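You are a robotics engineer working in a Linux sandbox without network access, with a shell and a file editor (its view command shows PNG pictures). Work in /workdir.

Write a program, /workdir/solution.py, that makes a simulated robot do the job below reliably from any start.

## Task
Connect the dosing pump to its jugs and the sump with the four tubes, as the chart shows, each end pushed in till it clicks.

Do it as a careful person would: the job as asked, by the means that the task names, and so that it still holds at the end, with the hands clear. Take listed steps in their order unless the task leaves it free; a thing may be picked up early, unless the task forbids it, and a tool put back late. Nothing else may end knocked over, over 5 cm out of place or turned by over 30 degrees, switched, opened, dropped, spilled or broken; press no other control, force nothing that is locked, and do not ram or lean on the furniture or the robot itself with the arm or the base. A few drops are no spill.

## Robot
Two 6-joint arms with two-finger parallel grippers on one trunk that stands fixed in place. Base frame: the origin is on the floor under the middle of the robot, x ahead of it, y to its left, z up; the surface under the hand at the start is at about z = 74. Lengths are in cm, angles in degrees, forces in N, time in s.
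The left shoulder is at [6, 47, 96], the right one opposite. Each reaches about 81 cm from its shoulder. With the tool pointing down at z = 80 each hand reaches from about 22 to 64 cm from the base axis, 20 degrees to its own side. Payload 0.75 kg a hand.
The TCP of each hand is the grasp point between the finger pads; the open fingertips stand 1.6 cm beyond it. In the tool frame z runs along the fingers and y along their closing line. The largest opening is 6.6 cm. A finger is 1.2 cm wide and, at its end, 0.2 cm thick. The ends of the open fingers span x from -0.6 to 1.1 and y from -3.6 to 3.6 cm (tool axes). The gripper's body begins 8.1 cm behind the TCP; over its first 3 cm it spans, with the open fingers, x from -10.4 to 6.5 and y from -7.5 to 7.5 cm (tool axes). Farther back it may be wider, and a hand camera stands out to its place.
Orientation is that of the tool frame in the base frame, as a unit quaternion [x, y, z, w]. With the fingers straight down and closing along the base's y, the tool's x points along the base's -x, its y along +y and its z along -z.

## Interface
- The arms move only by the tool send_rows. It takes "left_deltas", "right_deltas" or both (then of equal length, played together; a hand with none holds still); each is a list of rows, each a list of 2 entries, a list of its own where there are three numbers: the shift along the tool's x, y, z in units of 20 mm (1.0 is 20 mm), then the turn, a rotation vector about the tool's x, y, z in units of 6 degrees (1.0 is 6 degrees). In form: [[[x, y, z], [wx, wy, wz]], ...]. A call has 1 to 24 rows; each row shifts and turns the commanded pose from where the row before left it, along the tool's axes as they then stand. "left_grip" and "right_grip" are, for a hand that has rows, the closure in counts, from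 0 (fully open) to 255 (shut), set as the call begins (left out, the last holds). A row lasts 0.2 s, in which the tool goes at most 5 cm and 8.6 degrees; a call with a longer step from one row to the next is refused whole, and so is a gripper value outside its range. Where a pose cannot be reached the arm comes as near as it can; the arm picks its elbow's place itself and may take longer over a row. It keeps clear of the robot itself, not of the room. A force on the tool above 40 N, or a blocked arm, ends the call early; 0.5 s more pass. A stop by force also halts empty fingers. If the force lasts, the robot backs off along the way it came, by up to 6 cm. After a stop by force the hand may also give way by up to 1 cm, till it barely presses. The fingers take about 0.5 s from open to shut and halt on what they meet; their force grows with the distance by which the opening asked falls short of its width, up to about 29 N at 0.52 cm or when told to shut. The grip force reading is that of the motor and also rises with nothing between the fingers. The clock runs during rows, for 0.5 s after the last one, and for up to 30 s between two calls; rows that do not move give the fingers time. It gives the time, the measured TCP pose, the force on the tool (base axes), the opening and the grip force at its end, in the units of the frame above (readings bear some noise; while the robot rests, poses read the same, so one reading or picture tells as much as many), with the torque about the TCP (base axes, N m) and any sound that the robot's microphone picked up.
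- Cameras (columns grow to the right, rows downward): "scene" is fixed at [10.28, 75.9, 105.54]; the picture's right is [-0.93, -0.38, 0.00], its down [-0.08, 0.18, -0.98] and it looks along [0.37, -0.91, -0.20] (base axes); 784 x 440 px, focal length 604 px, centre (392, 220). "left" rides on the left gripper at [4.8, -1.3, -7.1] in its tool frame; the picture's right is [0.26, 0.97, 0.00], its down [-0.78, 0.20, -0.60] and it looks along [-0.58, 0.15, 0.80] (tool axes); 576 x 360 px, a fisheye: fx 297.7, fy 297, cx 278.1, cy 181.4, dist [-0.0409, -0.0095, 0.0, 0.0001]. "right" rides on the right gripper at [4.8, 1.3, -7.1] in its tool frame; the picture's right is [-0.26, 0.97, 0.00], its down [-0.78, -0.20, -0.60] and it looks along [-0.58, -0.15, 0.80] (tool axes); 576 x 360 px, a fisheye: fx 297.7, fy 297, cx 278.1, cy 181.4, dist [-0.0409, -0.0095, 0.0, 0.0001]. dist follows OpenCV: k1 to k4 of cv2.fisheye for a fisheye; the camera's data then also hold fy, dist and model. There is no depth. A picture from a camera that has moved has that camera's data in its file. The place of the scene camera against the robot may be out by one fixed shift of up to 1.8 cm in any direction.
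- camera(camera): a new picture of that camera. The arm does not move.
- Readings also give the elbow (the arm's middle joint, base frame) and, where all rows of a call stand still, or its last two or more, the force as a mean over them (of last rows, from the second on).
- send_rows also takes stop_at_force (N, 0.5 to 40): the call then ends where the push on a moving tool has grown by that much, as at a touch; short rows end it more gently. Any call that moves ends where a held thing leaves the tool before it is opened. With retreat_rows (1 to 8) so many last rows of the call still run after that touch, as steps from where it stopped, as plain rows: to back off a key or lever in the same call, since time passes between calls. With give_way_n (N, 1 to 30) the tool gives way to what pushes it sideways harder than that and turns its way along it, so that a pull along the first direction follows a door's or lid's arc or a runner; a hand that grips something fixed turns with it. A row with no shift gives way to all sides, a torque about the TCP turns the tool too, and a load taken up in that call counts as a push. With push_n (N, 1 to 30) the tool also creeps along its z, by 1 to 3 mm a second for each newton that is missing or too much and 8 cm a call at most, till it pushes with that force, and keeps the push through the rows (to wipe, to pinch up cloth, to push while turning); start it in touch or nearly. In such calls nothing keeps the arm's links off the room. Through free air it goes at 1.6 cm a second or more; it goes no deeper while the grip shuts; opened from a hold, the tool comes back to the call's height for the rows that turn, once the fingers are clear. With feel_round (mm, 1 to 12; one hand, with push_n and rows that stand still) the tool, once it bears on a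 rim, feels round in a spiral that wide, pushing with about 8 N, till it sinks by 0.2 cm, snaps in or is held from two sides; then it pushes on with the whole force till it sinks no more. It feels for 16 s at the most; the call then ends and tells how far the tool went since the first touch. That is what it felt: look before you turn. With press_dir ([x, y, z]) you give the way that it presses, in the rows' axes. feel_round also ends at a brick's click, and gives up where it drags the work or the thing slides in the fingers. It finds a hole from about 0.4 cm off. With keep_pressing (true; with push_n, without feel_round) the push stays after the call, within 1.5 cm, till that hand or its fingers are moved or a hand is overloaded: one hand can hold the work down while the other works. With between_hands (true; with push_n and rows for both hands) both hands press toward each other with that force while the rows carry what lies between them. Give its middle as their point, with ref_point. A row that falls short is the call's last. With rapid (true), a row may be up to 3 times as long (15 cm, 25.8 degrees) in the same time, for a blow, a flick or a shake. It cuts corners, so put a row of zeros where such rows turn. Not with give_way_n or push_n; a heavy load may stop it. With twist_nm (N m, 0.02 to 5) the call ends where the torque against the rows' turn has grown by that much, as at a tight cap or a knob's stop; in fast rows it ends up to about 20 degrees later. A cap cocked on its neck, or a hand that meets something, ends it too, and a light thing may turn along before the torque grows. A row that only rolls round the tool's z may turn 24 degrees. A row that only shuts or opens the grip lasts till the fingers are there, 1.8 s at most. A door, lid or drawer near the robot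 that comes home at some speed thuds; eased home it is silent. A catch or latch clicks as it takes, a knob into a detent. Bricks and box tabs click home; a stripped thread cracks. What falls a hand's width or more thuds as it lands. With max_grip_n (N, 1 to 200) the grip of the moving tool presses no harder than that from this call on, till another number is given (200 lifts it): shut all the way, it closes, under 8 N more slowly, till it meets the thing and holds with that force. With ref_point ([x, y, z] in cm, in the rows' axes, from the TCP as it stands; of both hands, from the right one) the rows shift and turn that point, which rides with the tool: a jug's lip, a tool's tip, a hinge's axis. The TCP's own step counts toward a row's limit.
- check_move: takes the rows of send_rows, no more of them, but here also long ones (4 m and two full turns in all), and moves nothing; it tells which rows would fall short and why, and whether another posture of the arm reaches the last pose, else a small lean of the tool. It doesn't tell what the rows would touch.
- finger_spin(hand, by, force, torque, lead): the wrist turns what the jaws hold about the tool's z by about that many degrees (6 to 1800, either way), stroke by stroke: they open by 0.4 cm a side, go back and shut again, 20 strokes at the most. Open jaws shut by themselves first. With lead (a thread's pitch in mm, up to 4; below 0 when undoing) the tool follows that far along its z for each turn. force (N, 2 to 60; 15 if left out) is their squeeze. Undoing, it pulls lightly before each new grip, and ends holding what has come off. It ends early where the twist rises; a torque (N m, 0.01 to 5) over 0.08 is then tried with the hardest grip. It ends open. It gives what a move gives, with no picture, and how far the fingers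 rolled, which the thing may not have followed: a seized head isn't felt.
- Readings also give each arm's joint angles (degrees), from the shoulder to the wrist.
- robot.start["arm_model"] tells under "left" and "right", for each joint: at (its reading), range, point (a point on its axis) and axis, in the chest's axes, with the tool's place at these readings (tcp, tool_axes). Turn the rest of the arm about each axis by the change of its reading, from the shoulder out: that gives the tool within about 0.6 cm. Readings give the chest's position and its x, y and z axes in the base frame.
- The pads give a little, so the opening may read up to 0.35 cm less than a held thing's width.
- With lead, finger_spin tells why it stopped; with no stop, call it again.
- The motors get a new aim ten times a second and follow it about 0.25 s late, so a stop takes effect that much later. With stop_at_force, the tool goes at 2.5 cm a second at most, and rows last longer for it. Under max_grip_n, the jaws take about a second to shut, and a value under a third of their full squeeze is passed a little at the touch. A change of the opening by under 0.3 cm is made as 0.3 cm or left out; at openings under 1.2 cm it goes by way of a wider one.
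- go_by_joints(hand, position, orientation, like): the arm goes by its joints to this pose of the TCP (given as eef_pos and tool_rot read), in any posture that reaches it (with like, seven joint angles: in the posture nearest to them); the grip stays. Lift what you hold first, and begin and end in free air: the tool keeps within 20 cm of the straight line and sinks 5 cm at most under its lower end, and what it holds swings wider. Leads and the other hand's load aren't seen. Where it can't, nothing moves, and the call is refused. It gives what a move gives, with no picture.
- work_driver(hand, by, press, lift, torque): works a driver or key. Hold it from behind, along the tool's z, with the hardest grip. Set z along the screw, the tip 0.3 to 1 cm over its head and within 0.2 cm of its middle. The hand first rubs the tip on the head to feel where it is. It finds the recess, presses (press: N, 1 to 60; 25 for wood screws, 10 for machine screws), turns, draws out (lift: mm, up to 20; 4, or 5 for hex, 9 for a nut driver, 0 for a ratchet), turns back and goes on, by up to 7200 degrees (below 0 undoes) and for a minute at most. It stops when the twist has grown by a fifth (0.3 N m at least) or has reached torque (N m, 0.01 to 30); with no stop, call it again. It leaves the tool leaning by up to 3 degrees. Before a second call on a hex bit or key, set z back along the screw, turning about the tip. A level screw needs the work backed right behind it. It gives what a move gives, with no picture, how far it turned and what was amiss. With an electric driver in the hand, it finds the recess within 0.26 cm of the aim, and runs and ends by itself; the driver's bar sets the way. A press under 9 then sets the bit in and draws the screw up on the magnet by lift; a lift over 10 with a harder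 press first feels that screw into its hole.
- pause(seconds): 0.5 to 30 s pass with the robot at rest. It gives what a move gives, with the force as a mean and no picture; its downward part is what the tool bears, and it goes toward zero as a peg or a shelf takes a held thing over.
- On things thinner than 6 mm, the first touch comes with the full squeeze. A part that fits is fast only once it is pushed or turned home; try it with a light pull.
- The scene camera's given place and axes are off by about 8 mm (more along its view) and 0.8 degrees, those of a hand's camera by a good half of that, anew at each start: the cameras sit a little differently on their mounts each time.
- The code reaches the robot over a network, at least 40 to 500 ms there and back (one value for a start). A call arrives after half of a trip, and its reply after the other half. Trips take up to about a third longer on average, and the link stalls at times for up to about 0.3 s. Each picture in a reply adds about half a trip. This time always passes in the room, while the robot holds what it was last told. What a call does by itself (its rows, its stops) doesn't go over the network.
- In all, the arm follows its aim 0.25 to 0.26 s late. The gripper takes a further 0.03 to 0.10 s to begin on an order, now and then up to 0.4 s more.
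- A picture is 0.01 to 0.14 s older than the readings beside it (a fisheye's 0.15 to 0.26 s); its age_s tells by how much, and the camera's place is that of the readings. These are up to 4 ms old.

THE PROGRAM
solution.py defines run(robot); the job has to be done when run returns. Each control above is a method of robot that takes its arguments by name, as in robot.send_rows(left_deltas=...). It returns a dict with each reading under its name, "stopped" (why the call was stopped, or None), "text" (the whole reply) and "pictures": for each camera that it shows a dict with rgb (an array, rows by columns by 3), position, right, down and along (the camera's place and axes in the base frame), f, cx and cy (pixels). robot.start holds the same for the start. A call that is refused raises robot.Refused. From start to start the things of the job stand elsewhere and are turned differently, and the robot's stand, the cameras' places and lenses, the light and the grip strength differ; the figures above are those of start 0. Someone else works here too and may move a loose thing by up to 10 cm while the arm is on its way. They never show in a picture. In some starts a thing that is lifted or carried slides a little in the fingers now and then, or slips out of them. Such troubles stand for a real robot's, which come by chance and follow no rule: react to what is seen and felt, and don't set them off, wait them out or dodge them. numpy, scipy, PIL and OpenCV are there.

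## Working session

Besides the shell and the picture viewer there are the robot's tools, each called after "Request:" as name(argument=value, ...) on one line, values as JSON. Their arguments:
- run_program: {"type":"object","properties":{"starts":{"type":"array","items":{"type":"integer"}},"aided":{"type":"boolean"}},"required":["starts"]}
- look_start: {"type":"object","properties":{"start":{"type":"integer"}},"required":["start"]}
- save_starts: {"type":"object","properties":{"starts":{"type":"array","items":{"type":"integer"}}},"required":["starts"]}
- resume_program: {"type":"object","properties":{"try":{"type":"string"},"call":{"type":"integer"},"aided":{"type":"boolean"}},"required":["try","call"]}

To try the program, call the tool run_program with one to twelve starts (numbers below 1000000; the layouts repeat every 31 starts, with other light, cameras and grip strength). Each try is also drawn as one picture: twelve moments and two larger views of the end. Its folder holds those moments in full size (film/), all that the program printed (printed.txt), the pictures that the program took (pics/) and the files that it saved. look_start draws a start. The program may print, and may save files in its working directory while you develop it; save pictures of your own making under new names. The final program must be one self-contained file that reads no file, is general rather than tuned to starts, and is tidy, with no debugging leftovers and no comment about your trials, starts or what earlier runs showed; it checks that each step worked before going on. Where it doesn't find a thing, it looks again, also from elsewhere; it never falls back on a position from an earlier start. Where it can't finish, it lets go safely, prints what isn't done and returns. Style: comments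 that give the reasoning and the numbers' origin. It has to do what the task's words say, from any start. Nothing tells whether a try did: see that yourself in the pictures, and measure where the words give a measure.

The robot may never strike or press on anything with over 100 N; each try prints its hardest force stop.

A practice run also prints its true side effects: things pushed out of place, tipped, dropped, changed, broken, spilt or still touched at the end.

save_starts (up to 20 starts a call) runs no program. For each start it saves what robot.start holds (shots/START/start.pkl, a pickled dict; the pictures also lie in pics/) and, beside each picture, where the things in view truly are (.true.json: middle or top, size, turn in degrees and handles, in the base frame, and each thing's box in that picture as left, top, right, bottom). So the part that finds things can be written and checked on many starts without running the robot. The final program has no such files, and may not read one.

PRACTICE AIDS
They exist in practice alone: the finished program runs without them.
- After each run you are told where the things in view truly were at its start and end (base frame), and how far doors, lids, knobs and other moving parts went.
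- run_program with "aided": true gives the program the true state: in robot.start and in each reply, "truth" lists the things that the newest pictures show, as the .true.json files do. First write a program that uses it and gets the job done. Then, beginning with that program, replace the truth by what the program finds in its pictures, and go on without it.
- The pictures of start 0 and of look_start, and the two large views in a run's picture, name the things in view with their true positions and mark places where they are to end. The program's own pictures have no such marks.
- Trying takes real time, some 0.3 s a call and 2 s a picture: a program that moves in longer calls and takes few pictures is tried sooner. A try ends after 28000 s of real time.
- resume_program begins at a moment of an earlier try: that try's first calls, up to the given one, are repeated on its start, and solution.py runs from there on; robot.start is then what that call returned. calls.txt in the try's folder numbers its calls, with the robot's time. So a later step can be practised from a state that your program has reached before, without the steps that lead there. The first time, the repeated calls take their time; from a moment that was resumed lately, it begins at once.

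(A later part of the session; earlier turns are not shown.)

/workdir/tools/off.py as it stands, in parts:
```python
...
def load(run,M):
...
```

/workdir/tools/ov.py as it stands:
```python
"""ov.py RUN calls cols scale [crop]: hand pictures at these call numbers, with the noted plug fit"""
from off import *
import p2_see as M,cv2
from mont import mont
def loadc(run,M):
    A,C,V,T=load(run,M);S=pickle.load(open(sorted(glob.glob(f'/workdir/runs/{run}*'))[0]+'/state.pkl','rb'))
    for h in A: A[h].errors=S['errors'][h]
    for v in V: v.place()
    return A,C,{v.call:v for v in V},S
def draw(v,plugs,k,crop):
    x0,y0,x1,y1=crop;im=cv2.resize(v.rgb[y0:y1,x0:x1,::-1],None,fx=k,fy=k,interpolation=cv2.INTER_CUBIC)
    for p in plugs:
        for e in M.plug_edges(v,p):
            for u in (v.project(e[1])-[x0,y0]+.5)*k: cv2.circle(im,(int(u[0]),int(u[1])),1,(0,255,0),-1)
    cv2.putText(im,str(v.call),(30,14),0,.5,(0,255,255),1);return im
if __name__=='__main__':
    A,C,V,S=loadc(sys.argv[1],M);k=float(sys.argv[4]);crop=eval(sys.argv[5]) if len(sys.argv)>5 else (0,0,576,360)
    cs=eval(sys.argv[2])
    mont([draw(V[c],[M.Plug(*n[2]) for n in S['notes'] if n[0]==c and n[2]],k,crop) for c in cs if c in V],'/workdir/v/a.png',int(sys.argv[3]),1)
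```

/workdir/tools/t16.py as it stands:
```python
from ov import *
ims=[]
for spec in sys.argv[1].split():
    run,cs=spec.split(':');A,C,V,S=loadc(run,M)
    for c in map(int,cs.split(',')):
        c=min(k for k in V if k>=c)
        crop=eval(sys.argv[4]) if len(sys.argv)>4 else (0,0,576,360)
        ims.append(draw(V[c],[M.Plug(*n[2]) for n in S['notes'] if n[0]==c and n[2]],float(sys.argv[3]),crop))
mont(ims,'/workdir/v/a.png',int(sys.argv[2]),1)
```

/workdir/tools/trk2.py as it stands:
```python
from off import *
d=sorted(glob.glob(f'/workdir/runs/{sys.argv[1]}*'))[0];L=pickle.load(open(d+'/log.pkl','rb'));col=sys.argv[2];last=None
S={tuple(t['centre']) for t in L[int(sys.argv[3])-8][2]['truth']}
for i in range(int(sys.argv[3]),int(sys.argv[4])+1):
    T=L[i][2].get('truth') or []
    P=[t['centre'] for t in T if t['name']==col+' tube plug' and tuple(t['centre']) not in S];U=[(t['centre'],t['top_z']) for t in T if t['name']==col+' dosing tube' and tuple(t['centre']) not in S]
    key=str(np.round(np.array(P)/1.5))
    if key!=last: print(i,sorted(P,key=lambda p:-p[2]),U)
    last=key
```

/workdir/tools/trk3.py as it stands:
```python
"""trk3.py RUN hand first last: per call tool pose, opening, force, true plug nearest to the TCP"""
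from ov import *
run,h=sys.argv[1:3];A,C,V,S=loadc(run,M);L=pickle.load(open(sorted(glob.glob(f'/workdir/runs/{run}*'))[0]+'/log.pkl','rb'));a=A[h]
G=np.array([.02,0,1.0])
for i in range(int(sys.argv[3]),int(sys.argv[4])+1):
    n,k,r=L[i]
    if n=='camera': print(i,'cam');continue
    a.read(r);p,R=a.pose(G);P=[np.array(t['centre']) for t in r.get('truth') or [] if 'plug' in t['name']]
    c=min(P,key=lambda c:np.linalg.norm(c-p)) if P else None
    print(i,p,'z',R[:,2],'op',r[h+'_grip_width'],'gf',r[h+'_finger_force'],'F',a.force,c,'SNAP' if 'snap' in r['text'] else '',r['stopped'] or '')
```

```bash
cd /workdir/tools && python trk3.py 025_start99 left 55 64; python trk3.py 025_start99 left 82 89;python trk3.py 025_start99 left 191 198; python trk3.py 025_start99 left 215 222; python trk3.py 025_start99 left 238 247; python notes.py 025_start99 50 90
```

```text
55 cam
56 [31.38 -5.16 77.49] z [ 0.02 -0.65 -0.76] op 2.26 gf 0.1 F [-4.   3.4  3.6] [31.5 -5.3 74.8]  
57 [31.36 -5.05 76.14] z [ 0.03 -0.66 -0.75] op 2.26 gf 0.0 F [ 1.4 -1.   2. ] [31.5 -5.3 74.8]  
58 [31.36 -5.08 75.46] z [ 0.03 -0.65 -0.76] op 2.26 gf 0.0 F [-2.9  5.5  3.8] [31.5 -5.3 74.8]  
59 [31.3  -5.17 74.94] z [ 0.02 -0.65 -0.76] op 2.26 gf 0.0 F [-2.7  4.1  4.3] [31.5 -5.3 74.8]  
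60 [31.25 -5.12 74.9 ] z [ 0.02 -0.65 -0.76] op 2.26 gf 0.0 F [ 1.6 -3.1 -4.1] [31.5 -5.3 74.8]  
61 [31.48 -5.22 75.5 ] z [ 0.02 -0.66 -0.75] op 0.0 gf 26.2 F [ 1.6 -3.2 -1.4] [31.2 -5.4 74.8]  
62 [30.88 -5.01 78.4 ] z [-0.   -0.65 -0.76] op 0.0 gf 26.1 F [ 3.3 -5.4 -5.4] [31.1 -5.3 74.8]  
63 cam
64 [30.9  -4.95 78.36] z [ 0.   -0.65 -0.76] op 0.0 gf 25.8 F [ 0.4 -1.1 -2.6] [31.1 -5.3 74.8]  
82 [31.12 -5.23 77.49] z [ 0.02 -0.65 -0.76] op 3.18 gf 0.0 F [-2.4  4.4  3.4] [31.1 -5.3 74.8]  
83 [31.06 -5.04 76.35] z [ 0.03 -0.66 -0.75] op 3.18 gf 0.0 F [ 0.3 -0.8  2.5] [31.1 -5.3 74.8]  
84 [31.03 -5.15 75.5 ] z [ 0.02 -0.65 -0.76] op 3.18 gf 0.0 F [-1.9  6.8  2.8] [31.1 -5.3 74.8]  
85 [30.94 -5.2  75.05] z [ 0.01 -0.65 -0.76] op 3.18 gf 0.0 F [-3.2  4.4  3.4] [31.1 -5.3 74.8]  
86 [31.   -5.19 75.05] z [ 0.02 -0.66 -0.75] op 3.18 gf 0.1 F [ 0.4 -2.2  1.4] [31.1 -5.3 74.8]  
87 [31.11 -5.19 75.17] z [ 0.02 -0.66 -0.75] op 0.96 gf 32.9 F [ 0.3 -2.7  3.6] [31.  -5.4 74.8]  
88 [31.14 -4.97 76.6 ] z [ 0.01 -0.64 -0.76] op 0.0 gf 26.0 F [-0.1 -0.9  1.7] [30.8 -5.3 74.8]  stopped in row 2 (left hand): the held thing left the tool; the commanded pose is now the measured one
89 [31.19 -4.88 76.53] z [ 0.01 -0.64 -0.77] op 0.0 gf 25.6 F [-0.3  1.2  0.2] [30.8 -5.3 74.8]  
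191 [ 32.47 -14.27  77.33] z [-0.2  -0.59 -0.78] op 3.18 gf 0.0 F [ 1.3 -1.4  2.8] [ 32.6 -14.6  74.8]  
192 [ 32.35 -14.21  75.96] z [-0.21 -0.58 -0.78] op 3.18 gf 0.1 F [-5.   7.2  3.2] [ 32.6 -14.6  74.8]  
193 [ 32.33 -14.19  75.19] z [-0.22 -0.58 -0.78] op 3.18 gf 0.1 F [-6.4 10.1  2.8] [ 32.6 -14.6  74.8]  
194 [ 32.43 -14.32  74.72] z [-0.21 -0.58 -0.78] op 3.18 gf 0.1 F [-5.2  9.5  3.7] [ 32.6 -14.6  74.8]  
195 [ 32.38 -14.27  74.71] z [-0.22 -0.58 -0.78] op 3.18 gf 0.0 F [ 2.3 -2.8 -2.1] [ 32.6 -14.6  74.8]  
196 [ 32.47 -14.34  74.93] z [-0.22 -0.58 -0.78] op 1.11 gf 33.2 F [  5.9 -10.7  -1. ] [ 32.4 -14.6  74.8]  
197 [ 32.37 -14.05  78.03] z [-0.21 -0.58 -0.79] op 0.0 gf 26.1 F [ 0.7 -1.9 -0.2] [ 32.5 -14.6  74.8]  stopped in row 3 (left hand): the held thing left the tool; the commanded pose is now the measured one
198 [ 32.27 -13.99  78.04] z [-0.22 -0.58 -0.79] op 0.0 gf 25.6 F [-3.   6.6  0. ] [ 32.5 -14.6  74.8]  
215 [ 32.42 -14.08  77.2 ] z [-0.23 -0.67 -0.71] op 3.18 gf 0.0 F [ 1.7 -2.1  1.7] [ 32.5 -14.6  74.8]  
216 [ 32.22 -14.25  75.91] z [-0.24 -0.67 -0.71] op 3.18 gf 0.1 F [-6.5  9.6  3.2] [ 32.5 -14.6  74.8]  
217 [ 32.11 -14.19  75.16] z [-0.24 -0.66 -0.71] op 3.18 gf 0.0 F [-6.8  8.7  3.1] [ 32.5 -14.6  74.8]  
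218 [ 32.24 -14.26  74.77] z [-0.24 -0.66 -0.71] op 3.18 gf 0.2 F [-6.5 10.   4.4] [ 32.5 -14.6  74.8]  
219 [ 32.26 -14.27  74.76] z [-0.24 -0.66 -0.71] op 3.18 gf 0.0 F [-6.   9.1  3.2] [ 32.5 -14.6  74.8]  
220 [ 32.29 -14.31  74.82] z [-0.24 -0.66 -0.71] op 1.22 gf 32.7 F [-5.5 10.1  4.5] [ 32.3 -14.5  74.8]  
221 [ 31.99 -13.89  77.92] z [-0.25 -0.66 -0.71] op 0.0 gf 26.1 F [-5.2  8.   1.1] [ 32.3 -14.4  74.8]  stopped in row 3 (left hand): the held thing left the tool; the commanded pose is now the measured one
222 [ 32.11 -14.02  78.  ] z [-0.24 -0.66 -0.71] op 0.0 gf 25.6 F [ 1.8 -3.   0.4] [ 32.3 -14.4  74.8]  
238 cam
239 [ 32.16 -14.02  77.09] z [-0.22 -0.6  -0.77] op 3.18 gf 0.0 F [0.1 1.5 2.7] [ 32.3 -14.4  74.8]  
240 [ 32.14 -14.2   76.12] z [-0.23 -0.59 -0.77] op 3.18 gf 0.1 F [-7.8 11.5  2.4] [ 32.3 -14.4  74.8]  
241 [ 32.16 -14.15  75.16] z [-0.22 -0.6  -0.77] op 3.18 gf 0.1 F [ 0.7 -1.8  1.6] [ 32.3 -14.4  74.8]  
242 [ 32.12 -14.07  74.77] z [-0.22 -0.6  -0.77] op 3.18 gf 0.1 F [-0.1 -2.   2.5] [ 32.3 -14.4  74.8]  
243 [ 32.11 -14.05  74.66] z [-0.23 -0.6  -0.77] op 3.18 gf 0.0 F [-8.2 11.2  2.9] [ 32.3 -14.4  74.8]  
244 [ 32.15 -14.04  74.65] z [-0.23 -0.6  -0.77] op 1.33 gf 33.0 F [-3.6  5.5  2.7] [ 32.2 -14.3  74.8]  
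245 [ 32.29 -13.71  77.82] z [-0.21 -0.59 -0.78] op 1.33 gf 33.1 F [  7.4 -11.8  -3.8] [ 32.3 -14.   77.9]  
246 cam
247 [ 32.12 -13.62  89.83] z [-0.21 -0.59 -0.78] op 1.33 gf 32.9 F [ 1.6 -3.2 -4.1] [ 32.1 -13.8  89.9]  

## 025_start99
50 survey .67 ((plug 10) (plug 7) (pump 16) (pump 13) (pump 9) (plug 9) (plug 6) (plug 8) (jug 4) (pump 8) (jug 4) (plug 6) (sump 3) (sump 2) (plug 3) (plug 2))
50 plugs ((red [37.05 -15.44 74.72] -109.26) (blue [31.23 -4.57 74.69] -76.62) (red [32.68 -13.88 74.69] -109.27) (blue [35.77 -3.56 74.71] -75.76) (blue [45.41 -18.74 74.69] 87.20) (blue [4
50 way buffer jug (2.08 left [31.23 -4.57 74.69] [.23 -.97 .00] (40 -10 2.30) True)
53 pick view [.03 -.08 -.03] [.23 -.97 -.01] .99 err[-.11 .07 -.15]
55 pick view [.01 -.07 .02] [.22 -.97 -.01] .79 err[-.13 .07 -.09]
61 closed .00 [-.45 -.00 .83] [.77 -.00 .64]
63 P: buffer jug: the plug is not in the fingers
74 new? ()
76 new? (([30.89 -4.56 74.82] [.22 -.98 .03] .87) ([35.69 -3.54 74.95] [.23 -.97 .09] .81))
76 way buffer jug (1.52 left [30.89 -4.56 74.82] [.22 -.98 .03] (40 -10 3.20) True)
79 pick view [.04 -.16 -.06] [.23 -.97 -.00] .97 err[-.04 -.01 -.05]
81 pick view [.01 -.13 -.11] [.23 -.97 -.01] .92 err[-.06 .03 -.10]
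87 closed .96 [-.59 -.00 .93] [.76 -.00 .65]
88 P: buffer jug: the left arm stopped: stopped in row 2 (left hand): the held thing left the tool; the commanded pose is now the measured one
```

```bash
cd /workdir && cat src/p3_map.py; sed -n 1,175p src/p2_see.py
```

```text
from p2_see import *  # PART

# ---------------------------------------------------------------------------------------
# Calibration: the rings and plugs, seen from many poses, show each arm's errors
# ---------------------------------------------------------------------------------------

# Expected sizes of Arm.errors: the hand lies 2 to 6 degrees from its reading, mostly through
# the wrist joints, and a camera sits about 4 mm and half a degree off on its mount.
ERROR_SPREAD = np.r_[np.radians([1.0, 0.7, 0.7, 3.0, 2.0, 2.0]), [0.4] * 3, np.radians([0.4] * 3), [0.3] * 3]


class Mark:
    """A ring or a lying plug as a point in the room, with the pixels at which views saw it."""

    def __init__(self, kind, colour, centre, height, height_spread, view, axis=None):
        self.kind, self.colour, self.axis = kind, colour, axis
        self.height, self.height_spread = height, height_spread
        self.sightings = [(view, view.project(centre))]
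        self.centre = view.on_plane(self.sightings[0][1], height)


def find_marks(view):
    marks = []
    for colour, on_jug, centre in find_rings(view):
        kind, height, spread = ("jug", JUG_TOP, 0.05) if on_jug else ("port", (PUMP_TOP + SUMP_TOP) / 2, 1.5)
        marks.append(Mark(kind, colour, centre, height, spread, view))
    for colour in COLOURS:
        for plug in find_plugs(view, colour):
            plug = fit_plug([view], plug, UP, (1, 1, 0.01, 15, 1), (2, 1.5, 1.5))
            if plug.score > 0.55:
                marks.append(Mark("plug", colour, plug.centre, TABLE + BODY_RADIUS, 0.1, view, plug.axis))
    return marks


class Calibration:
    """A bundle adjustment of both arms' errors and all marks, grown view by view."""

    def __init__(self, arms, freedom=1.0):
        self.arms, self.views, self.marks = list(arms), [], []
        self.prior = np.concatenate([arm.errors for arm in self.arms])
        self.spread = np.tile(ERROR_SPREAD, 2) * freedom
        self.covariance = np.diag(self.spread ** 2)

    def linearise(self, view, indices):
        """Where marks should appear in a view, how that changes with the unknowns, and how
        many pixels a sighting may be off: a third of a pixel and half a millimetre."""
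        arm = view.camera.arm
        points = np.array([self.marks[i].centre for i in indices])
        slopes = view.slopes(points)
        motion = np.zeros((6, 15))
        motion[:, :6] = jacobian(arm.hand, view.q + arm.errors[:6], view.camera.mount()[0])
        motion[:3, 6:9], motion[3:, 9:12], motion[:3, 12:] = view.tool, view.tool, np.eye(3)
        rows = np.zeros((len(points), 2, 30 + 3 * len(self.marks)))
        first = 15 * self.arms.index(arm)
        for row, index, point, slope in zip(rows, indices, points, slopes):
            row[:, first:first + 15] = -slope @ (motion[:3] + np.cross(motion[3:].T, point - view.centre).T)
            row[:, 30 + 3 * index:33 + 3 * index] = slope
        noise = np.hypot(0.35, 0.05 * view.camera.focal[0] / np.linalg.norm(points - view.centre, axis=1))
        return view.project(points), rows, noise * [1.5 if self.marks[i].kind == "plug" else 1 for i in indices]

    def match(self, view, seen):
        """Pairs new sightings with known marks. Like things lie closer together than the pose
        is known at first, so whole sets of pairs are weighed: each pair in turn starts a set,
        and every pair taken narrows down where the others must be."""
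        pairs = [(i, j) for i, new in enumerate(seen) for j, old in enumerate(self.marks)
                 if (new.kind, new.colour) == (old.kind, old.colour)
                 and (new.axis is None or new.axis @ old.axis > 0.9)
                 and np.linalg.norm(new.centre - old.centre) < 9]
        if not pairs:
            return {}
        expected, rows, noise = self.linearise(view, [j for _, j in pairs])
        rows = rows.reshape(2 * len(pairs), -1)
        all_misses = (np.array([seen[i].sightings[0][1] for i, _ in pairs]) - expected).ravel()
        all_spread = rows @ self.covariance @ rows.T + np.diag(np.repeat(1.5 * noise, 2) ** 2)
        best = 0, {}
        for k in range(len(pairs)):
            misses, spread, total, chosen = all_misses, all_spread, 0, {}

            def gain(n):
                # Log odds against a new mark, which could turn up anywhere in 300 x 300 pixels.
                part, miss = spread[2 * n:2 * n + 2, 2 * n:2 * n + 2], misses[2 * n:2 * n + 2]
                return np.log(300 ** 2 / (2 * np.pi * np.sqrt(np.linalg.det(part)))) - miss @ np.linalg.solve(part, miss) / 2

            while k is not None:
                total += gain(k)
                chosen[pairs[k][0]] = pairs[k][1]
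                part = slice(2 * k, 2 * k + 2)
                pull = spread[:, part] @ np.linalg.inv(spread[part, part])
                misses, spread = misses - pull @ misses[part], spread - pull @ spread[part]
                gains = {n: gain(n) for n, (i, j) in enumerate(pairs) if i not in chosen and j not in chosen.values()}
                k = max(gains, key=gains.get) if gains and max(gains.values()) > 0 else None
            if total > best[0]:
                best = total, chosen
        return best[1]

    def add(self, view):
        view.place()
        seen = find_marks(view)
        chosen = self.match(view, seen)
        for i, mark in enumerate(seen):
            if i in chosen:
                self.marks[chosen[i]].sightings += mark.sightings
            else:
                self.marks.append(mark)
        self.views.append(view)
        self.solve()

    def solve(self):
        """Returns the median miss of the sightings, in units of their noise."""
        for _ in range(3):
            size = 30 + 3 * len(self.marks)
            weight = np.r_[self.spread, [s for m in self.marks for s in (30, 30, m.height_spread)]] ** -2.0
            away = np.r_[np.concatenate([arm.errors for arm in self.arms]) - self.prior,
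                         [s for m in self.marks for s in (0, 0, m.centre[2] - m.height)]]
            matrix, right, sizes = np.diag(weight), -weight * away, [0.0]
            for view in self.views:
                seen = [(i, pixel) for i, m in enumerate(self.marks) for v, pixel in m.sightings if v is view]
                if seen:
                    expected, rows, noise = self.linearise(view, [i for i, _ in seen])
                    misses = np.array([pixel for _, pixel in seen]) - expected
                    sizes += list(np.linalg.norm(misses, axis=1) / noise)
                    trust = np.repeat(1 / (noise ** 2 + (misses ** 2).sum(1) / 9), 2)
                    rows = rows.reshape(-1, size)
                    matrix += rows.T @ (rows * trust[:, None])
                    right += rows.T @ (trust * misses.ravel())
            self.covariance = np.linalg.inv(matrix)
            step = self.covariance @ right
            for arm, change in zip(self.arms, step[:30].reshape(2, 15)):
                arm.errors = arm.errors + change
            for mark, change in zip(self.marks, step[30:].reshape(-1, 3)):
                mark.centre = mark.centre + change
            for view in self.views:
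                view.place()
        return np.median(sizes)

    def finish(self):
        """Once the heights tell the pump's rings from the sump's, those heights are known exactly."""
        for mark in self.marks:
            if mark.kind == "port" and len(mark.sightings) > 1:
                mark.kind, mark.height = min(("pump", PUMP_TOP), ("sump", SUMP_TOP),
                                             key=lambda top: abs(top[1] - mark.centre[2]))
                mark.height_spread = 0.05
        self.solve()
        return self.solve()
from p1_arm import *  # PART

# ---------------------------------------------------------------------------------------
# Pictures
# ---------------------------------------------------------------------------------------

COLOURS = ("red", "blue")
# The table top's colour ratios in white light; they give each camera's white balance.
TABLE_TINT = np.array([1.0, 0.885, 0.735])


def sample(image, pixels):
    """Bilinear look-up of any array of pixels; zero outside the picture."""
    flat = pixels.reshape(-1, 2).astype(np.float32)
    padded = np.vstack([flat, np.zeros((-len(flat) % 512, 2), np.float32)]).reshape(-1, 512, 2)
    values = cv2.remap(image, padded, None, cv2.INTER_LINEAR)
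    return values.reshape((-1,) + image.shape[2:])[:len(flat)].reshape(pixels.shape[:-1] + image.shape[2:])


class Camera:
    """A hand's fisheye camera: its lens, its nominal mount and its white balance."""

    def __init__(self, arm):
        picture = arm.robot.start["pictures"][arm.hand]
        self.arm = arm
        self.focal = np.array([picture["f"], picture["fy"]])
        self.middle = np.array([picture["cx"], picture["cy"]])
        self.distortion = np.array(picture["dist"])
        u, _, v = np.linalg.svd(np.array([picture["right"], picture["down"], picture["along"]], float).T)
        self.mount_axes = arm.read_axes.T @ u @ v
        self.mount_position = arm.read_axes.T @ (np.array(picture["position"]) - arm.read_position)
        self.gains = None

    def mount(self):
        """The calibrated place and axes of the camera in the tool frame."""
        errors = self.arm.errors
        return self.mount_position + errors[6:9], turn(errors[9:12]) @ self.mount_axes

    def stretch(self, angle):
        return 1 + np.polyval([*self.distortion[::-1], 0], angle ** 2)

    def project(self, local):
        radius = np.hypot(local[..., 0], local[..., 1]) + 1e-12
        angle = np.arctan2(radius, local[..., 2])
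        return local[..., :2] * (angle * self.stretch(angle) / radius)[..., None] * self.focal + self.middle

    def unproject(self, pixels):
        flat = (pixels - self.middle) / self.focal
        radius = np.linalg.norm(flat, axis=-1) + 1e-12
        angle = radius
        for _ in range(8):
            angle = radius / self.stretch(angle)
        return np.concatenate([flat * (np.sin(angle) / radius)[..., None], np.cos(angle)[..., None]], -1)

    def look(self):
        return View(self, self.arm.robot.camera(camera=self.arm.hand)["pictures"][self.arm.hand]["rgb"])


class View:
    """One picture, the pose it was taken from, and maps of what its pixels look like."""

    def __init__(self, camera, rgb):
        self.camera, self.q, self.plugs = camera, camera.arm.q.copy(), {}
        self.place()
        if camera.gains is None:
            # The strip between the robot and the things is mostly bare table.
            strip = np.array([[x, y, TABLE] for x in np.arange(26, 42, 0.5) for y in np.arange(-35, 35, 0.5)])
            seen = sample(rgb.astype(np.float32), self.project(strip))
            seen = seen[(seen[:, 0] > 90) & (seen.max(1) < 252)]
            camera.gains = TABLE_TINT / np.median(seen / seen[:, :1], 0) if len(seen) else np.ones(3)
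        self.image = cv2.GaussianBlur(rgb.astype(np.float32), (0, 0), 0.6) * camera.gains.astype(np.float32)
        red, green, blue = np.moveaxis(self.image, -1, 0)
        self.tint = {"red": red - green, "blue": blue - red}
        self.coloured = {"red": ramp((red - green) / (red + 20), 0.2, 0.45),
                         "blue": ramp((blue - red) / (blue + 20), 0.08, 0.33)}
        self.white = ramp(blue / (red + 1), 0.78, 0.9) * ramp(green, 55, 90) * (1 - self.coloured["blue"])
        self.pale = self.image.min(2)

    def place(self):
        position, axes = self.camera.mount()
        self.centre, self.tool = self.camera.arm.pose(position, self.q)
        self.axes = self.tool @ axes

    def in_tool_frame(self):
        """The same picture for things that ride with the hand."""
        view = copy.copy(self)
        view.centre, view.axes = self.camera.mount()
        return view

    def project(self, points):
        return self.camera.project((points - self.centre) @ self.axes)

    def rays(self, pixels):
        return self.camera.unproject(pixels) @ self.axes.T

    def on_plane(self, pixels, height):
        rays = self.rays(pixels)
        return self.centre + rays * ((height - self.centre[2]) / rays[..., 2])[..., None]

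    def slopes(self, points):
        """Pixels per cm along x, y and z at these points."""
        pixels = self.project(points)
        return np.stack([(self.project(points + e * 0.01) - pixels) * 100 for e in np.eye(3)], -1)

    def normals(self, points, tangents, outward):
        """Picture directions square to the tangents of an edge, on its outward side."""
        slopes = self.slopes(points)
        normals = unit(np.einsum("nij,nj->ni", slopes, tangents)[:, ::-1] * [1, -1])
        return normals * np.sign(np.einsum("ni,nij,nj->n", normals, slopes, outward))[:, None], slopes


def find_edges(image, pixels, normals, reach):
    """How far along each normal the image falls most steeply, and how steeply. In a colour
    image any change counts, and the outermost clear one is taken: a highlight on metal has
    far steeper edges than the metal's outline."""
    margin = np.ceil(reach) + 1
    steps = np.arange(-margin, margin + 0.01, 0.5)
    profile = sample(image, pixels[:, None] + steps[:, None] * normals[:, None])
    fall, steps = profile[:, :-2] - profile[:, 2:], steps[1:-1]
    if image.ndim == 3:
        fall = np.linalg.norm(fall, axis=-1) / np.sqrt(3)
        fall = np.pad(fall, ((0, 0), (1, 1)), constant_values=np.inf)
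        peaks = (fall[:, 1:-1] >= fall[:, :-2]) & (fall[:, 1:-1] > fall[:, 2:])
        fall = fall[:, 1:-1]
        clear = peaks & (fall > np.maximum(5, 0.2 * fall.max(1, keepdims=True)))
        liking = fall * np.exp(-0.5 * (steps / (1.2 * reach)) ** 2) + 1000 * clear * (steps + margin)
    else:
        liking = fall * np.exp(-0.5 * (steps / (1.2 * reach)) ** 2)
    index = np.argmax(liking, 1).clip(1, len(steps) - 2)
    before, peak, after = (fall[np.arange(len(index)), index + k] for k in (-1, 0, 1))
    between = np.clip(0.5 * (before - after) / np.minimum(before - 2 * peak + after, -1e-6), -1, 1)
    inside = ((pixels > 3) & (pixels < np.array(image.shape[1::-1]) - 4)).all(1)
    return steps[index] + 0.5 * between, peak * inside


def robust_step(slopes, misses, weights, prior_slopes, prior_misses, scale):
    """A least-squares step in which misses far beyond scale count for little."""
    step = np.zeros(slopes.shape[1])
    for _ in range(5):
        w = weights / (1 + ((misses - slopes @ step) / scale) ** 2)
        step = np.linalg.solve(slopes.T @ (slopes * w[:, None]) + prior_slopes.T @ prior_slopes,
                               slopes.T @ (w * misses) + prior_slopes.T @ prior_misses)
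    return step


# ---------------------------------------------------------------------------------------
# Ports: flat rings round a hole, white on a jug's coloured lid, else coloured on black
# ---------------------------------------------------------------------------------------

RING_OUTER, RING_INNER = 1.1, 0.58
JUG_TOP, PUMP_TOP, SUMP_TOP = 84.5, 81.9, 84.55


def fit_ring(views, colour, on_jug, centre, spread, reaches=(3, 2, 1.5, 1.5)):
    """Fits both edges of a ring in one or more views; spread is how far the centre may move
    along x, y and z. Returns the centre and the share of edge points that agree."""
    angles = np.linspace(0, 2 * np.pi, 48, endpoint=False)
    radial = np.tile(np.column_stack([np.cos(angles), np.sin(angles), 0 * angles]), (2, 1))
    radii, outward = np.repeat([RING_OUTER, RING_INNER], 48), np.repeat([1, -1], 48)
    prior = np.diag(1 / np.r_[spread, 0.3])
    # The unknowns: the centre's shift and how many pixels blur widens the ring by.
    state = np.zeros(4)
    for reach in reaches:
        rows, misses, weights = [], [], []
        points = centre + state[:3] + radial * radii[:, None]
        for view in views:
            normals, slopes = view.normals(points, np.cross(UP, radial), radial * outward[:, None])
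            offset, steepness = find_edges(view.tint[colour] * (-1 if on_jug else 1), view.project(points),
                                           normals, reach)
            rows.append(np.column_stack([np.einsum("ni,nij->nj", normals, slopes), np.ones(96)]))
            misses.append(offset - state[3])
            weights.append(ramp(steepness / max(np.percentile(steepness, 80), 4), 0.2, 0.6))
        rows, misses, weights = map(np.concatenate, (rows, misses, weights))
        step = robust_step(rows, misses, weights / 0.6 ** 2, prior, -prior @ state, 0.3 * reach)
        state += step
```

```bash
cd /workdir/tools && cat t15.py; cat ov.py; grep -h -E "closed|held " ../runs/025_start99/notes.txt | cut -c1-150
```

```text
from off import *
def bearing(v): return np.degrees(np.arctan2(v[1],v[0]))
f=lambda v:'('+' '.join(('%.2f'%x).replace('0.','.') for x in v)+')'
for d in sorted(sum((glob.glob(f'/workdir/runs/{g}*') for g in sys.argv[1].split(',')),[])):
    L=pickle.load(open(d+'/log.pkl','rb'));N=pickle.load(open(d+'/state.pkl','rb'))['notes']
    ways=[i for i,n in enumerate(N) if n[1][0]=='way']
    for a,b in zip(ways,ways[1:]+[len(N)]):
        seg=N[a:b];w=seg[0][1];port=w[1];c,ax=w[2][2],w[2][3]
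        if ('pump' in port)!=(sys.argv[2]=='p'): continue
        def plug(i):
            P=[np.array(t['centre']) for t in L[i][2].get('truth') or [] if 'plug' in t['name']]
            return min(P,key=lambda p:np.linalg.norm(p-c-.6*ax)) if P else np.zeros(3)*np.nan
        V=[n for n in seg if n[1][0]=='pick view'];C=[n for n in seg if n[1][0]=='closed'];H=[n for n in seg if n[1][0]=='held']
        if not V: continue
        p0=plug(V[0][0]);s='%s %3d %s h%4.0f dip%2.0f %s'%(d.split('start')[1].rjust(2),V[0][0],w[2][1][0],bearing(ax),-np.degrees(np.arcsin(ax[2])),w[2][4][:2])
        if len(V)>1: s+=' v2'+f(plug(V[1][0])-p0)
        if C: s+=' pre'+f(plug(C[0][0]-1)-p0)+' op%.2f'%C[0][1][1]
        if H: s+=' dheld'+f(H[0][1][1]-C[0][1][2])+' da%.0f'%(np.degrees(np.arcsin(H[0][1][2][2])-np.arcsin(C[0][1][3][2])))+' s%.2f'%max(H[0][1][3])
        print(s)
"""ov.py RUN calls cols scale [crop]: hand pictures at these call numbers, with the noted plug fit"""
from off import *
import p2_see as M,cv2
from mont import mont
def loadc(run,M):
    A,C,V,T=load(run,M);S=pickle.load(open(sorted(glob.glob(f'/workdir/runs/{run}*'))[0]+'/state.pkl','rb'))
    for h in A: A[h].errors=S['errors'][h]
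    for v in V: v.place()
    return A,C,{v.call:v for v in V},S
def draw(v,plugs,k,crop):
    x0,y0,x1,y1=crop;im=cv2.resize(v.rgb[y0:y1,x0:x1,::-1],None,fx=k,fy=k,interpolation=cv2.INTER_CUBIC)
    for p in plugs:
        for e in M.plug_edges(v,p):
            for u in (v.project(e[1])-[x0,y0]+.5)*k: cv2.circle(im,(int(u[0]),int(u[1])),1,(0,255,0),-1)
    cv2.putText(im,str(v.call),(30,14),0,.5,(0,255,255),1);return im
if __name__=='__main__':
    A,C,V,S=loadc(sys.argv[1],M);k=float(sys.argv[4]);crop=eval(sys.argv[5]) if len(sys.argv)>5 else (0,0,576,360)
    cs=eval(sys.argv[2])
    mont([draw(V[c],[M.Plug(*n[2]) for n in S['notes'] if n[0]==c and n[2]],k,crop) for c in cs if c in V],'/workdir/v/a.png',int(sys.argv[3]),1)
61 closed 0.00 [-0.45 -0.00 0.83] [0.77 -0.00 0.64]
87 closed 0.96 [-0.59 -0.00 0.93] [0.76 -0.00 0.65]
88 P: buffer jug: the left arm stopped: stopped in row 2 (left hand): the held thing left the tool; the commanded pose is now the measured one
114 closed 1.33 [-0.37 0.00 0.74] [0.78 0.00 0.63]
116 held [-0.40 0.16 0.73] [0.79 0.01 0.61] (0.85 0.86) err[-0.22 0.02 -0.12]
160 closed 1.41 [-0.28 -0.00 0.72] [0.77 0.00 0.64]
162 held [-0.39 0.01 1.09] [0.79 0.01 0.61] (0.75 0.75) err[-0.08 0.05 -0.32]
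196 closed 1.11 [-0.47 -0.00 0.78] [0.77 -0.00 0.64]
197 P: calcium jug: the left arm stopped: stopped in row 3 (left hand): the held thing left the tool; the commanded pose is now the measured one
220 closed 1.22 [-0.53 -0.00 0.71] [0.69 -0.00 0.73]
221 P: calcium jug: the left arm stopped: stopped in row 3 (left hand): the held thing left the tool; the commanded pose is now the measured one
244 closed 1.33 [-0.39 -0.00 0.79] [0.77 -0.00 0.64]
246 held [-0.39 0.16 0.69] [0.77 0.02 0.64] (0.85 0.83) err[-0.20 0.26 -0.10]
259 held [-0.38 0.16 0.67] [0.78 0.01 0.62] (0.59 0.44) err[0.26 0.77 -0.49]
262 held [-0.39 0.16 0.68] [0.79 0.00 0.62] (0.60 0.40) err[0.22 0.73 -0.45]
291 closed 1.29 [-0.15 0.00 0.79] [0.76 0.00 0.65]
293 held [-0.04 0.16 0.53] [0.76 -0.00 0.65] (0.73 0.70) err[-0.11 0.32 0.03]
328 closed 1.41 [-0.34 0.00 0.70] [0.76 -0.00 0.65]
330 held [-0.45 0.00 0.87] [0.77 0.01 0.64] (0.82 0.79) err[0.30 0.16 -0.21]
377 closed 1.37 [-0.27 -0.00 0.73] [0.76 -0.00 0.65]
379 held [-0.27 0.06 0.71] [0.73 -0.01 0.68] (0.45 0.45) err[0.11 0.10 -0.05]
411 closed 1.41 [-0.39 -0.00 0.73] [0.76 -0.00 0.65]
413 held [-0.39 0.06 0.66] [0.75 -0.00 0.66] (0.77 0.77) err[0.13 0.24 0.05]
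456 closed 1.37 [-0.32 0.00 0.75] [0.75 -0.00 0.66]
458 held [-0.39 0.05 0.90] [0.75 -0.01 0.66] (0.42 0.41) err[0.11 0.02 -0.04]
```

```bash
cd /workdir/tools && cat > t23.py <<'E'
from off import *
for d in sorted(sum((glob.glob(f'/workdir/runs/{g}*') for g in sys.argv[1].split(',')),[])):
    S=pickle.load(open(d+'/state.pkl','rb'));N=S['notes'];out={'left':[],'right':[]}
    for i,n in enumerate(N):
        if n[1][0]=='way': hand=n[1][2][1];dip=-n[1][2][3][2]
        if n[1][0]=='closed':
            op,c,ax=n[1][1:4];acr=np.array([-ax[2],0,ax[0]])
            s='%s%.2f/%.2f'%('^' if dip>.2 else '',c@acr,op)
            if N[i+1][1][0]=='held': h=N[i+1][1][1];s+='>%.2f,y%.2f'%(h@acr,h[1])
            out[hand].append(s.replace('0.','.'))
    for h in out: print(d.split('start')[1],h[0],np.round(S['errors'][h][6:9],2),' '.join(out[h]))
E
python t23.py 024,025
```

```text
0 l [ 0.5  -0.53 -0.27] .81/1.39>.96,y.06 .77/1.39>.67,y.04 ^.85/1.36>.60,y-.02
0 r [-0.23  0.11 -0.41] ^.74/1.33>.98,y.03 .65/1.39>.73,y.01 ^.79/1.38>1.03,y.03 .81/1.38>.91,y.03 ^.77/1.39>.93,y.03
1 l [-0.27 -0.01  0.19] .75/1.39>.68,y-.02 ^.73/1.37>.76,y-.01 .72/1.39>.74,y.02 ^.74/1.37>.68,y-.00
1 r [ 0.   -0.11  0.32] .70/1.39>.68,y.03 ^.83/1.39>.77,y.06 1.32/1.30>1.22,y.06 ^.85/1.37>.93,y.05 ^.90/1.30>1.47,y.07
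13 l [-0.13  0.19  0.3 ] .67/1.40>.64,y.01 ^.73/1.36>.92,y.02 1.11/1.36>1.11,y.02 ^.83/1.36>.87,y.01
13 r [-0.54 -0.1   0.3 ] .90/1.40>.83,y.07 ^.64/1.36>.79,y.06 .90/1.40>1.02,y.02 ^.82/1.36>.79,y.05
14 l [ 0.89 -0.07 -0.44] .72/1.39>.84,y-.05 ^.79/1.35>.76,y-.01 .75/1.39>.74,y-.01
14 r [ 0.49  0.02 -0.4 ] ^.64/1.35>.75,y.03 .85/1.39>.86,y-.01 ^.90/1.39>.89,y.01 .88/1.39>.68,y.02 ^.76/1.39>.83,y.01
19 l [ 0.07 -0.05 -0.18] .80/1.40>.82,y-.01 ^.72/1.33>.79,y-.04 .75/1.40>.82,y-.03 ^.82/1.36>1.03,y-.04
19 r [-0.68 -0.31  0.49] .81/1.40>.86,y.01 ^.80/1.40>.77,y-.02 .82/1.40>.87,y.01 ^.79/1.36>.93,y-.01
4 l [-0.08 -0.23 -0.66] .84/1.39>.79,y-.02 ^.73/1.39>.81,y-.03 .83/1.39>.88,y-.03 ^.76/1.36>1.06,y-.04 ^.95/1.30>1.19,y-.05
4 r [ 0.02 -0.   -0.72] .81/1.39>.81,y.07 .61/1.39>.61,y.07 ^.77/1.36>.94,y.07
100 l [0.07 0.15 0.04] 1.15/1.32>1.11,y-.08 ^.76/1.36>.70,y-.06 1.06/1.34>1.14,y-.05 ^.67/1.30>.65,y-.07
100 r [ 0.06  0.11 -0.  ] .71/1.39>.66,y.05 ^.61/1.39>.82,y.01 1.14/1.41>1.10,y.02 .77/1.41>.77,y.03 ^.72/1.39>1.05,y.02
101 l [ 0.04  0.02 -0.09] .74/1.38>.79,y.02 ^.78/1.38>.71,y.01 .73/1.40>.81,y.02
101 r [0.26 0.27 0.13] .68/1.38>.72,y.04 ^.79/1.38>.74,y.06 .80/1.40>.77,y.05 ^.68/1.38>.57,y.06
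102 l [ 0.59 -0.24 -0.13] .80/1.39>.83,y.01 .69/1.39>.69,y.02 ^.80/1.31>.69,y.02
102 r [-0.35  0.23 -0.46] ^.81/1.30>.82,y-.01 .85/1.40>.96,y-.00 .74/1.39>.78,y-.02 ^.77/1.38>.71,y-.01 1.03/1.39>1.12,y-.01 .63/1.39>.58,y-.02 ^.76/1.38>.79,y.01
103 l [ 0.2  -0.42  0.01] .70/1.39>.77,y.06 .81/1.39>.63,y.07 ^.82/1.31>.83,y.04
103 r [-0.17  0.42  0.24] ^.76/1.36>.75,y-.03 1.01/1.39>1.38,y-.12 .81/1.39>.78,y-.05 ^.67/1.38>.86,y-.03
104 l [ 0.32  0.41 -0.11] .60/1.41>.56,y.03 .81/1.38>.88,y.02 ^.80/1.31>1.01,y.06
104 r [-0.13  0.39  0.53] ^.77/1.31>.56,y.07 .88/1.41>.72,y.05 ^.76/1.38>.84,y.07
105 l [0.14 0.2  0.07] .88/1.40>.94,y.03 ^.74/1.39>.83,y.02 1.01/1.36>.97,y.03 ^.81/1.33>1.01,y-.00
105 r [-0.32 -0.44  0.42] .72/1.40>.77,y.02 ^.69/1.39>.82,y.04 .69/1.40>.75,y.01 ^.71/1.39>.65,y.04
108 l [ 0.14  0.26 -0.51] .64/1.41>.73,y-.01 ^.67/1.37>.95,y-.02 .93/1.37>.89,y-.02 ^.67/1.41>.76,y-.03
108 r [-0.25  0.05  0.26] .77/1.41>.73,y.03 ^.73/1.37>.86,y.00 .74/1.41>.80,y.04 ^.75/1.37>1.00,y.00
109 l [-0.02  0.13  0.23] .80/1.40>.85,y-.03 ^.73/1.38>.93,y-.05 1.01/1.35>1.09,y-.04 ^.83/1.40>.61,y-.03
109 r [0.24 0.18 0.34] .62/1.38>.60,y.08 ^.71/1.38>.78,y.06 .94/1.35>.85,y.06 ^.92/1.35>1.14,y.07
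95 l [ 0.35 -0.21 -0.21] .74/1.39>.78,y.01 .70/1.40>.75,y.01 ^.81/1.38>.81,y.02
95 r [-0.23 -0.47 -0.74] ^.74/1.30>.86,y.04 .73/1.40>.66,y.05 ^.79/1.35>.98,y.04 .82/1.39>.83,y.05 ^.62/1.38>.83,y.05
96 l [-0.24  0.14  0.2 ] ^.84/1.36>.24,y.02 ^.78/1.33>.50,y.02 .72/1.39>.73,y.03 ^.77/1.39>.79,y.01
96 r [ 0.41  0.74 -0.11] .70/1.39>.78,y.04 .75/1.39>.71,y.07 ^.79/1.39>.94,y.06 .85/1.39>.75,y.08 ^.70/1.39>.56,y.06
98 l [-0.01 -0.64 -0.05] 
98 r [ 0.18  0.18 -0.24] .95/1.38>.70,y.05 ^.75/1.36>.94,y.02
99 l [ 0.46  0.29 -0.85] .93/.00 1.09/.96 .81/1.33>.82,y.16 .90/1.11 .87/1.22 .86/1.33>.78,y.16 ^.70/1.29>.42,y.16
99 r [ 0.52  0.39 -0.8 ] ^.73/1.41>1.09,y.01 .76/1.41>.96,y.00 ^.73/1.37>.72,y.06 .81/1.41>.76,y.06 ^.78/1.37>.93,y.05
```

```bash
cd /workdir/tools && python notes.py 025_start101 160 184; python trk2.py 025_start101 red 140 183; python t16.py "025_start101:178,180,182" 3 1
```

```text
## 025_start101
160 hold change .24
160 ring [.12 .09 .05] .98
164 at 0 0 [.03 .01 -.05] [.01 -.01 -1.00] <3:.21 5:.35 7:.40 10:.48 13:.57 16:.99!>
176 new? ()
178 new? ()
180 new? ()
182 new? (([38.34 30.64 74.58] [-.51 .16 -.84] .59))
182 P: Giving up the tube from the calcium jug to the pump A in: the red plug lies where it cannot be taken
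184 way sump A (.36 right [30.43 -17.80 74.68] [-.13 .99 .00] (40 0 3.20) True)
140 [] []
142 [[35.8, -0.9, 74.8]] [([39.8, 10.5, 74.4], 74.8)]
143 [[35.7, -0.8, 78.2], [40.4, -0.1, 74.8]] [([39.7, 10.4, 75.3], 78.2)]
144 [[35.6, -0.7, 78.2], [40.4, -0.1, 74.8]] [([39.7, 10.4, 75.3], 78.2)]
145 [[35.4, -0.7, 90.2], [40.9, -1.9, 75.2]] [([38.0, 8.9, 81.6], 90.2)]
146 [[31.1, 27.7, 109.2], [36.8, 31.5, 79.8]] [([34.1, 35.4, 97.8], 111.1)]
147 [[30.7, 30.3, 111.3], [35.6, 35.1, 82.6]] [([33.2, 38.6, 100.5], 113.5)]
148 [[31.0, 30.1, 111.1], [34.0, 23.5, 81.8]] [([34.6, 21.7, 100.2], 113.3)]
149 [[30.9, 30.0, 110.9], [25.5, 25.1, 81.6]] [([24.5, 23.5, 99.9], 113.1)]
150 [[30.9, 30.0, 111.0], [23.8, 29.7, 81.5]] [([21.8, 29.2, 99.8], 113.2)]
151 [[42.3, 29.7, 110.7], [33.4, 30.5, 81.2]] [([32.6, 29.2, 99.7], 112.9)]
152 [[48.0, 29.5, 92.5], [35.7, 30.3, 76.0]] [([34.9, 27.7, 89.6], 94.9)]
153 [[54.5, 32.4, 92.0], [37.6, 31.1, 75.7]] [([42.8, 31.2, 91.1], 97.0)]
154 [[54.4, 32.3, 90.0], [37.8, 31.2, 75.7]] [([42.7, 31.2, 90.5], 95.8)]
156 [[52.8, 29.7, 88.3], [37.6, 30.8, 75.8]] [([41.6, 28.6, 89.9], 95.3)]
159 [[53.0, 30.0, 87.4], [37.7, 30.8, 75.8]] [([41.7, 28.9, 89.6], 95.2)]
168 [[53.0, 30.0, 86.2], [37.7, 30.8, 75.8]] [([41.8, 28.7, 89.2], 95.0)]
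177 [[53.0, 30.0, 85.7], [38.0, 30.7, 75.5]] [([44.8, 23.7, 85.8], 90.8)]
179 [[53.0, 30.0, 85.7], [37.9, 31.0, 75.7]] [([43.5, 25.0, 87.2], 91.4)]
```

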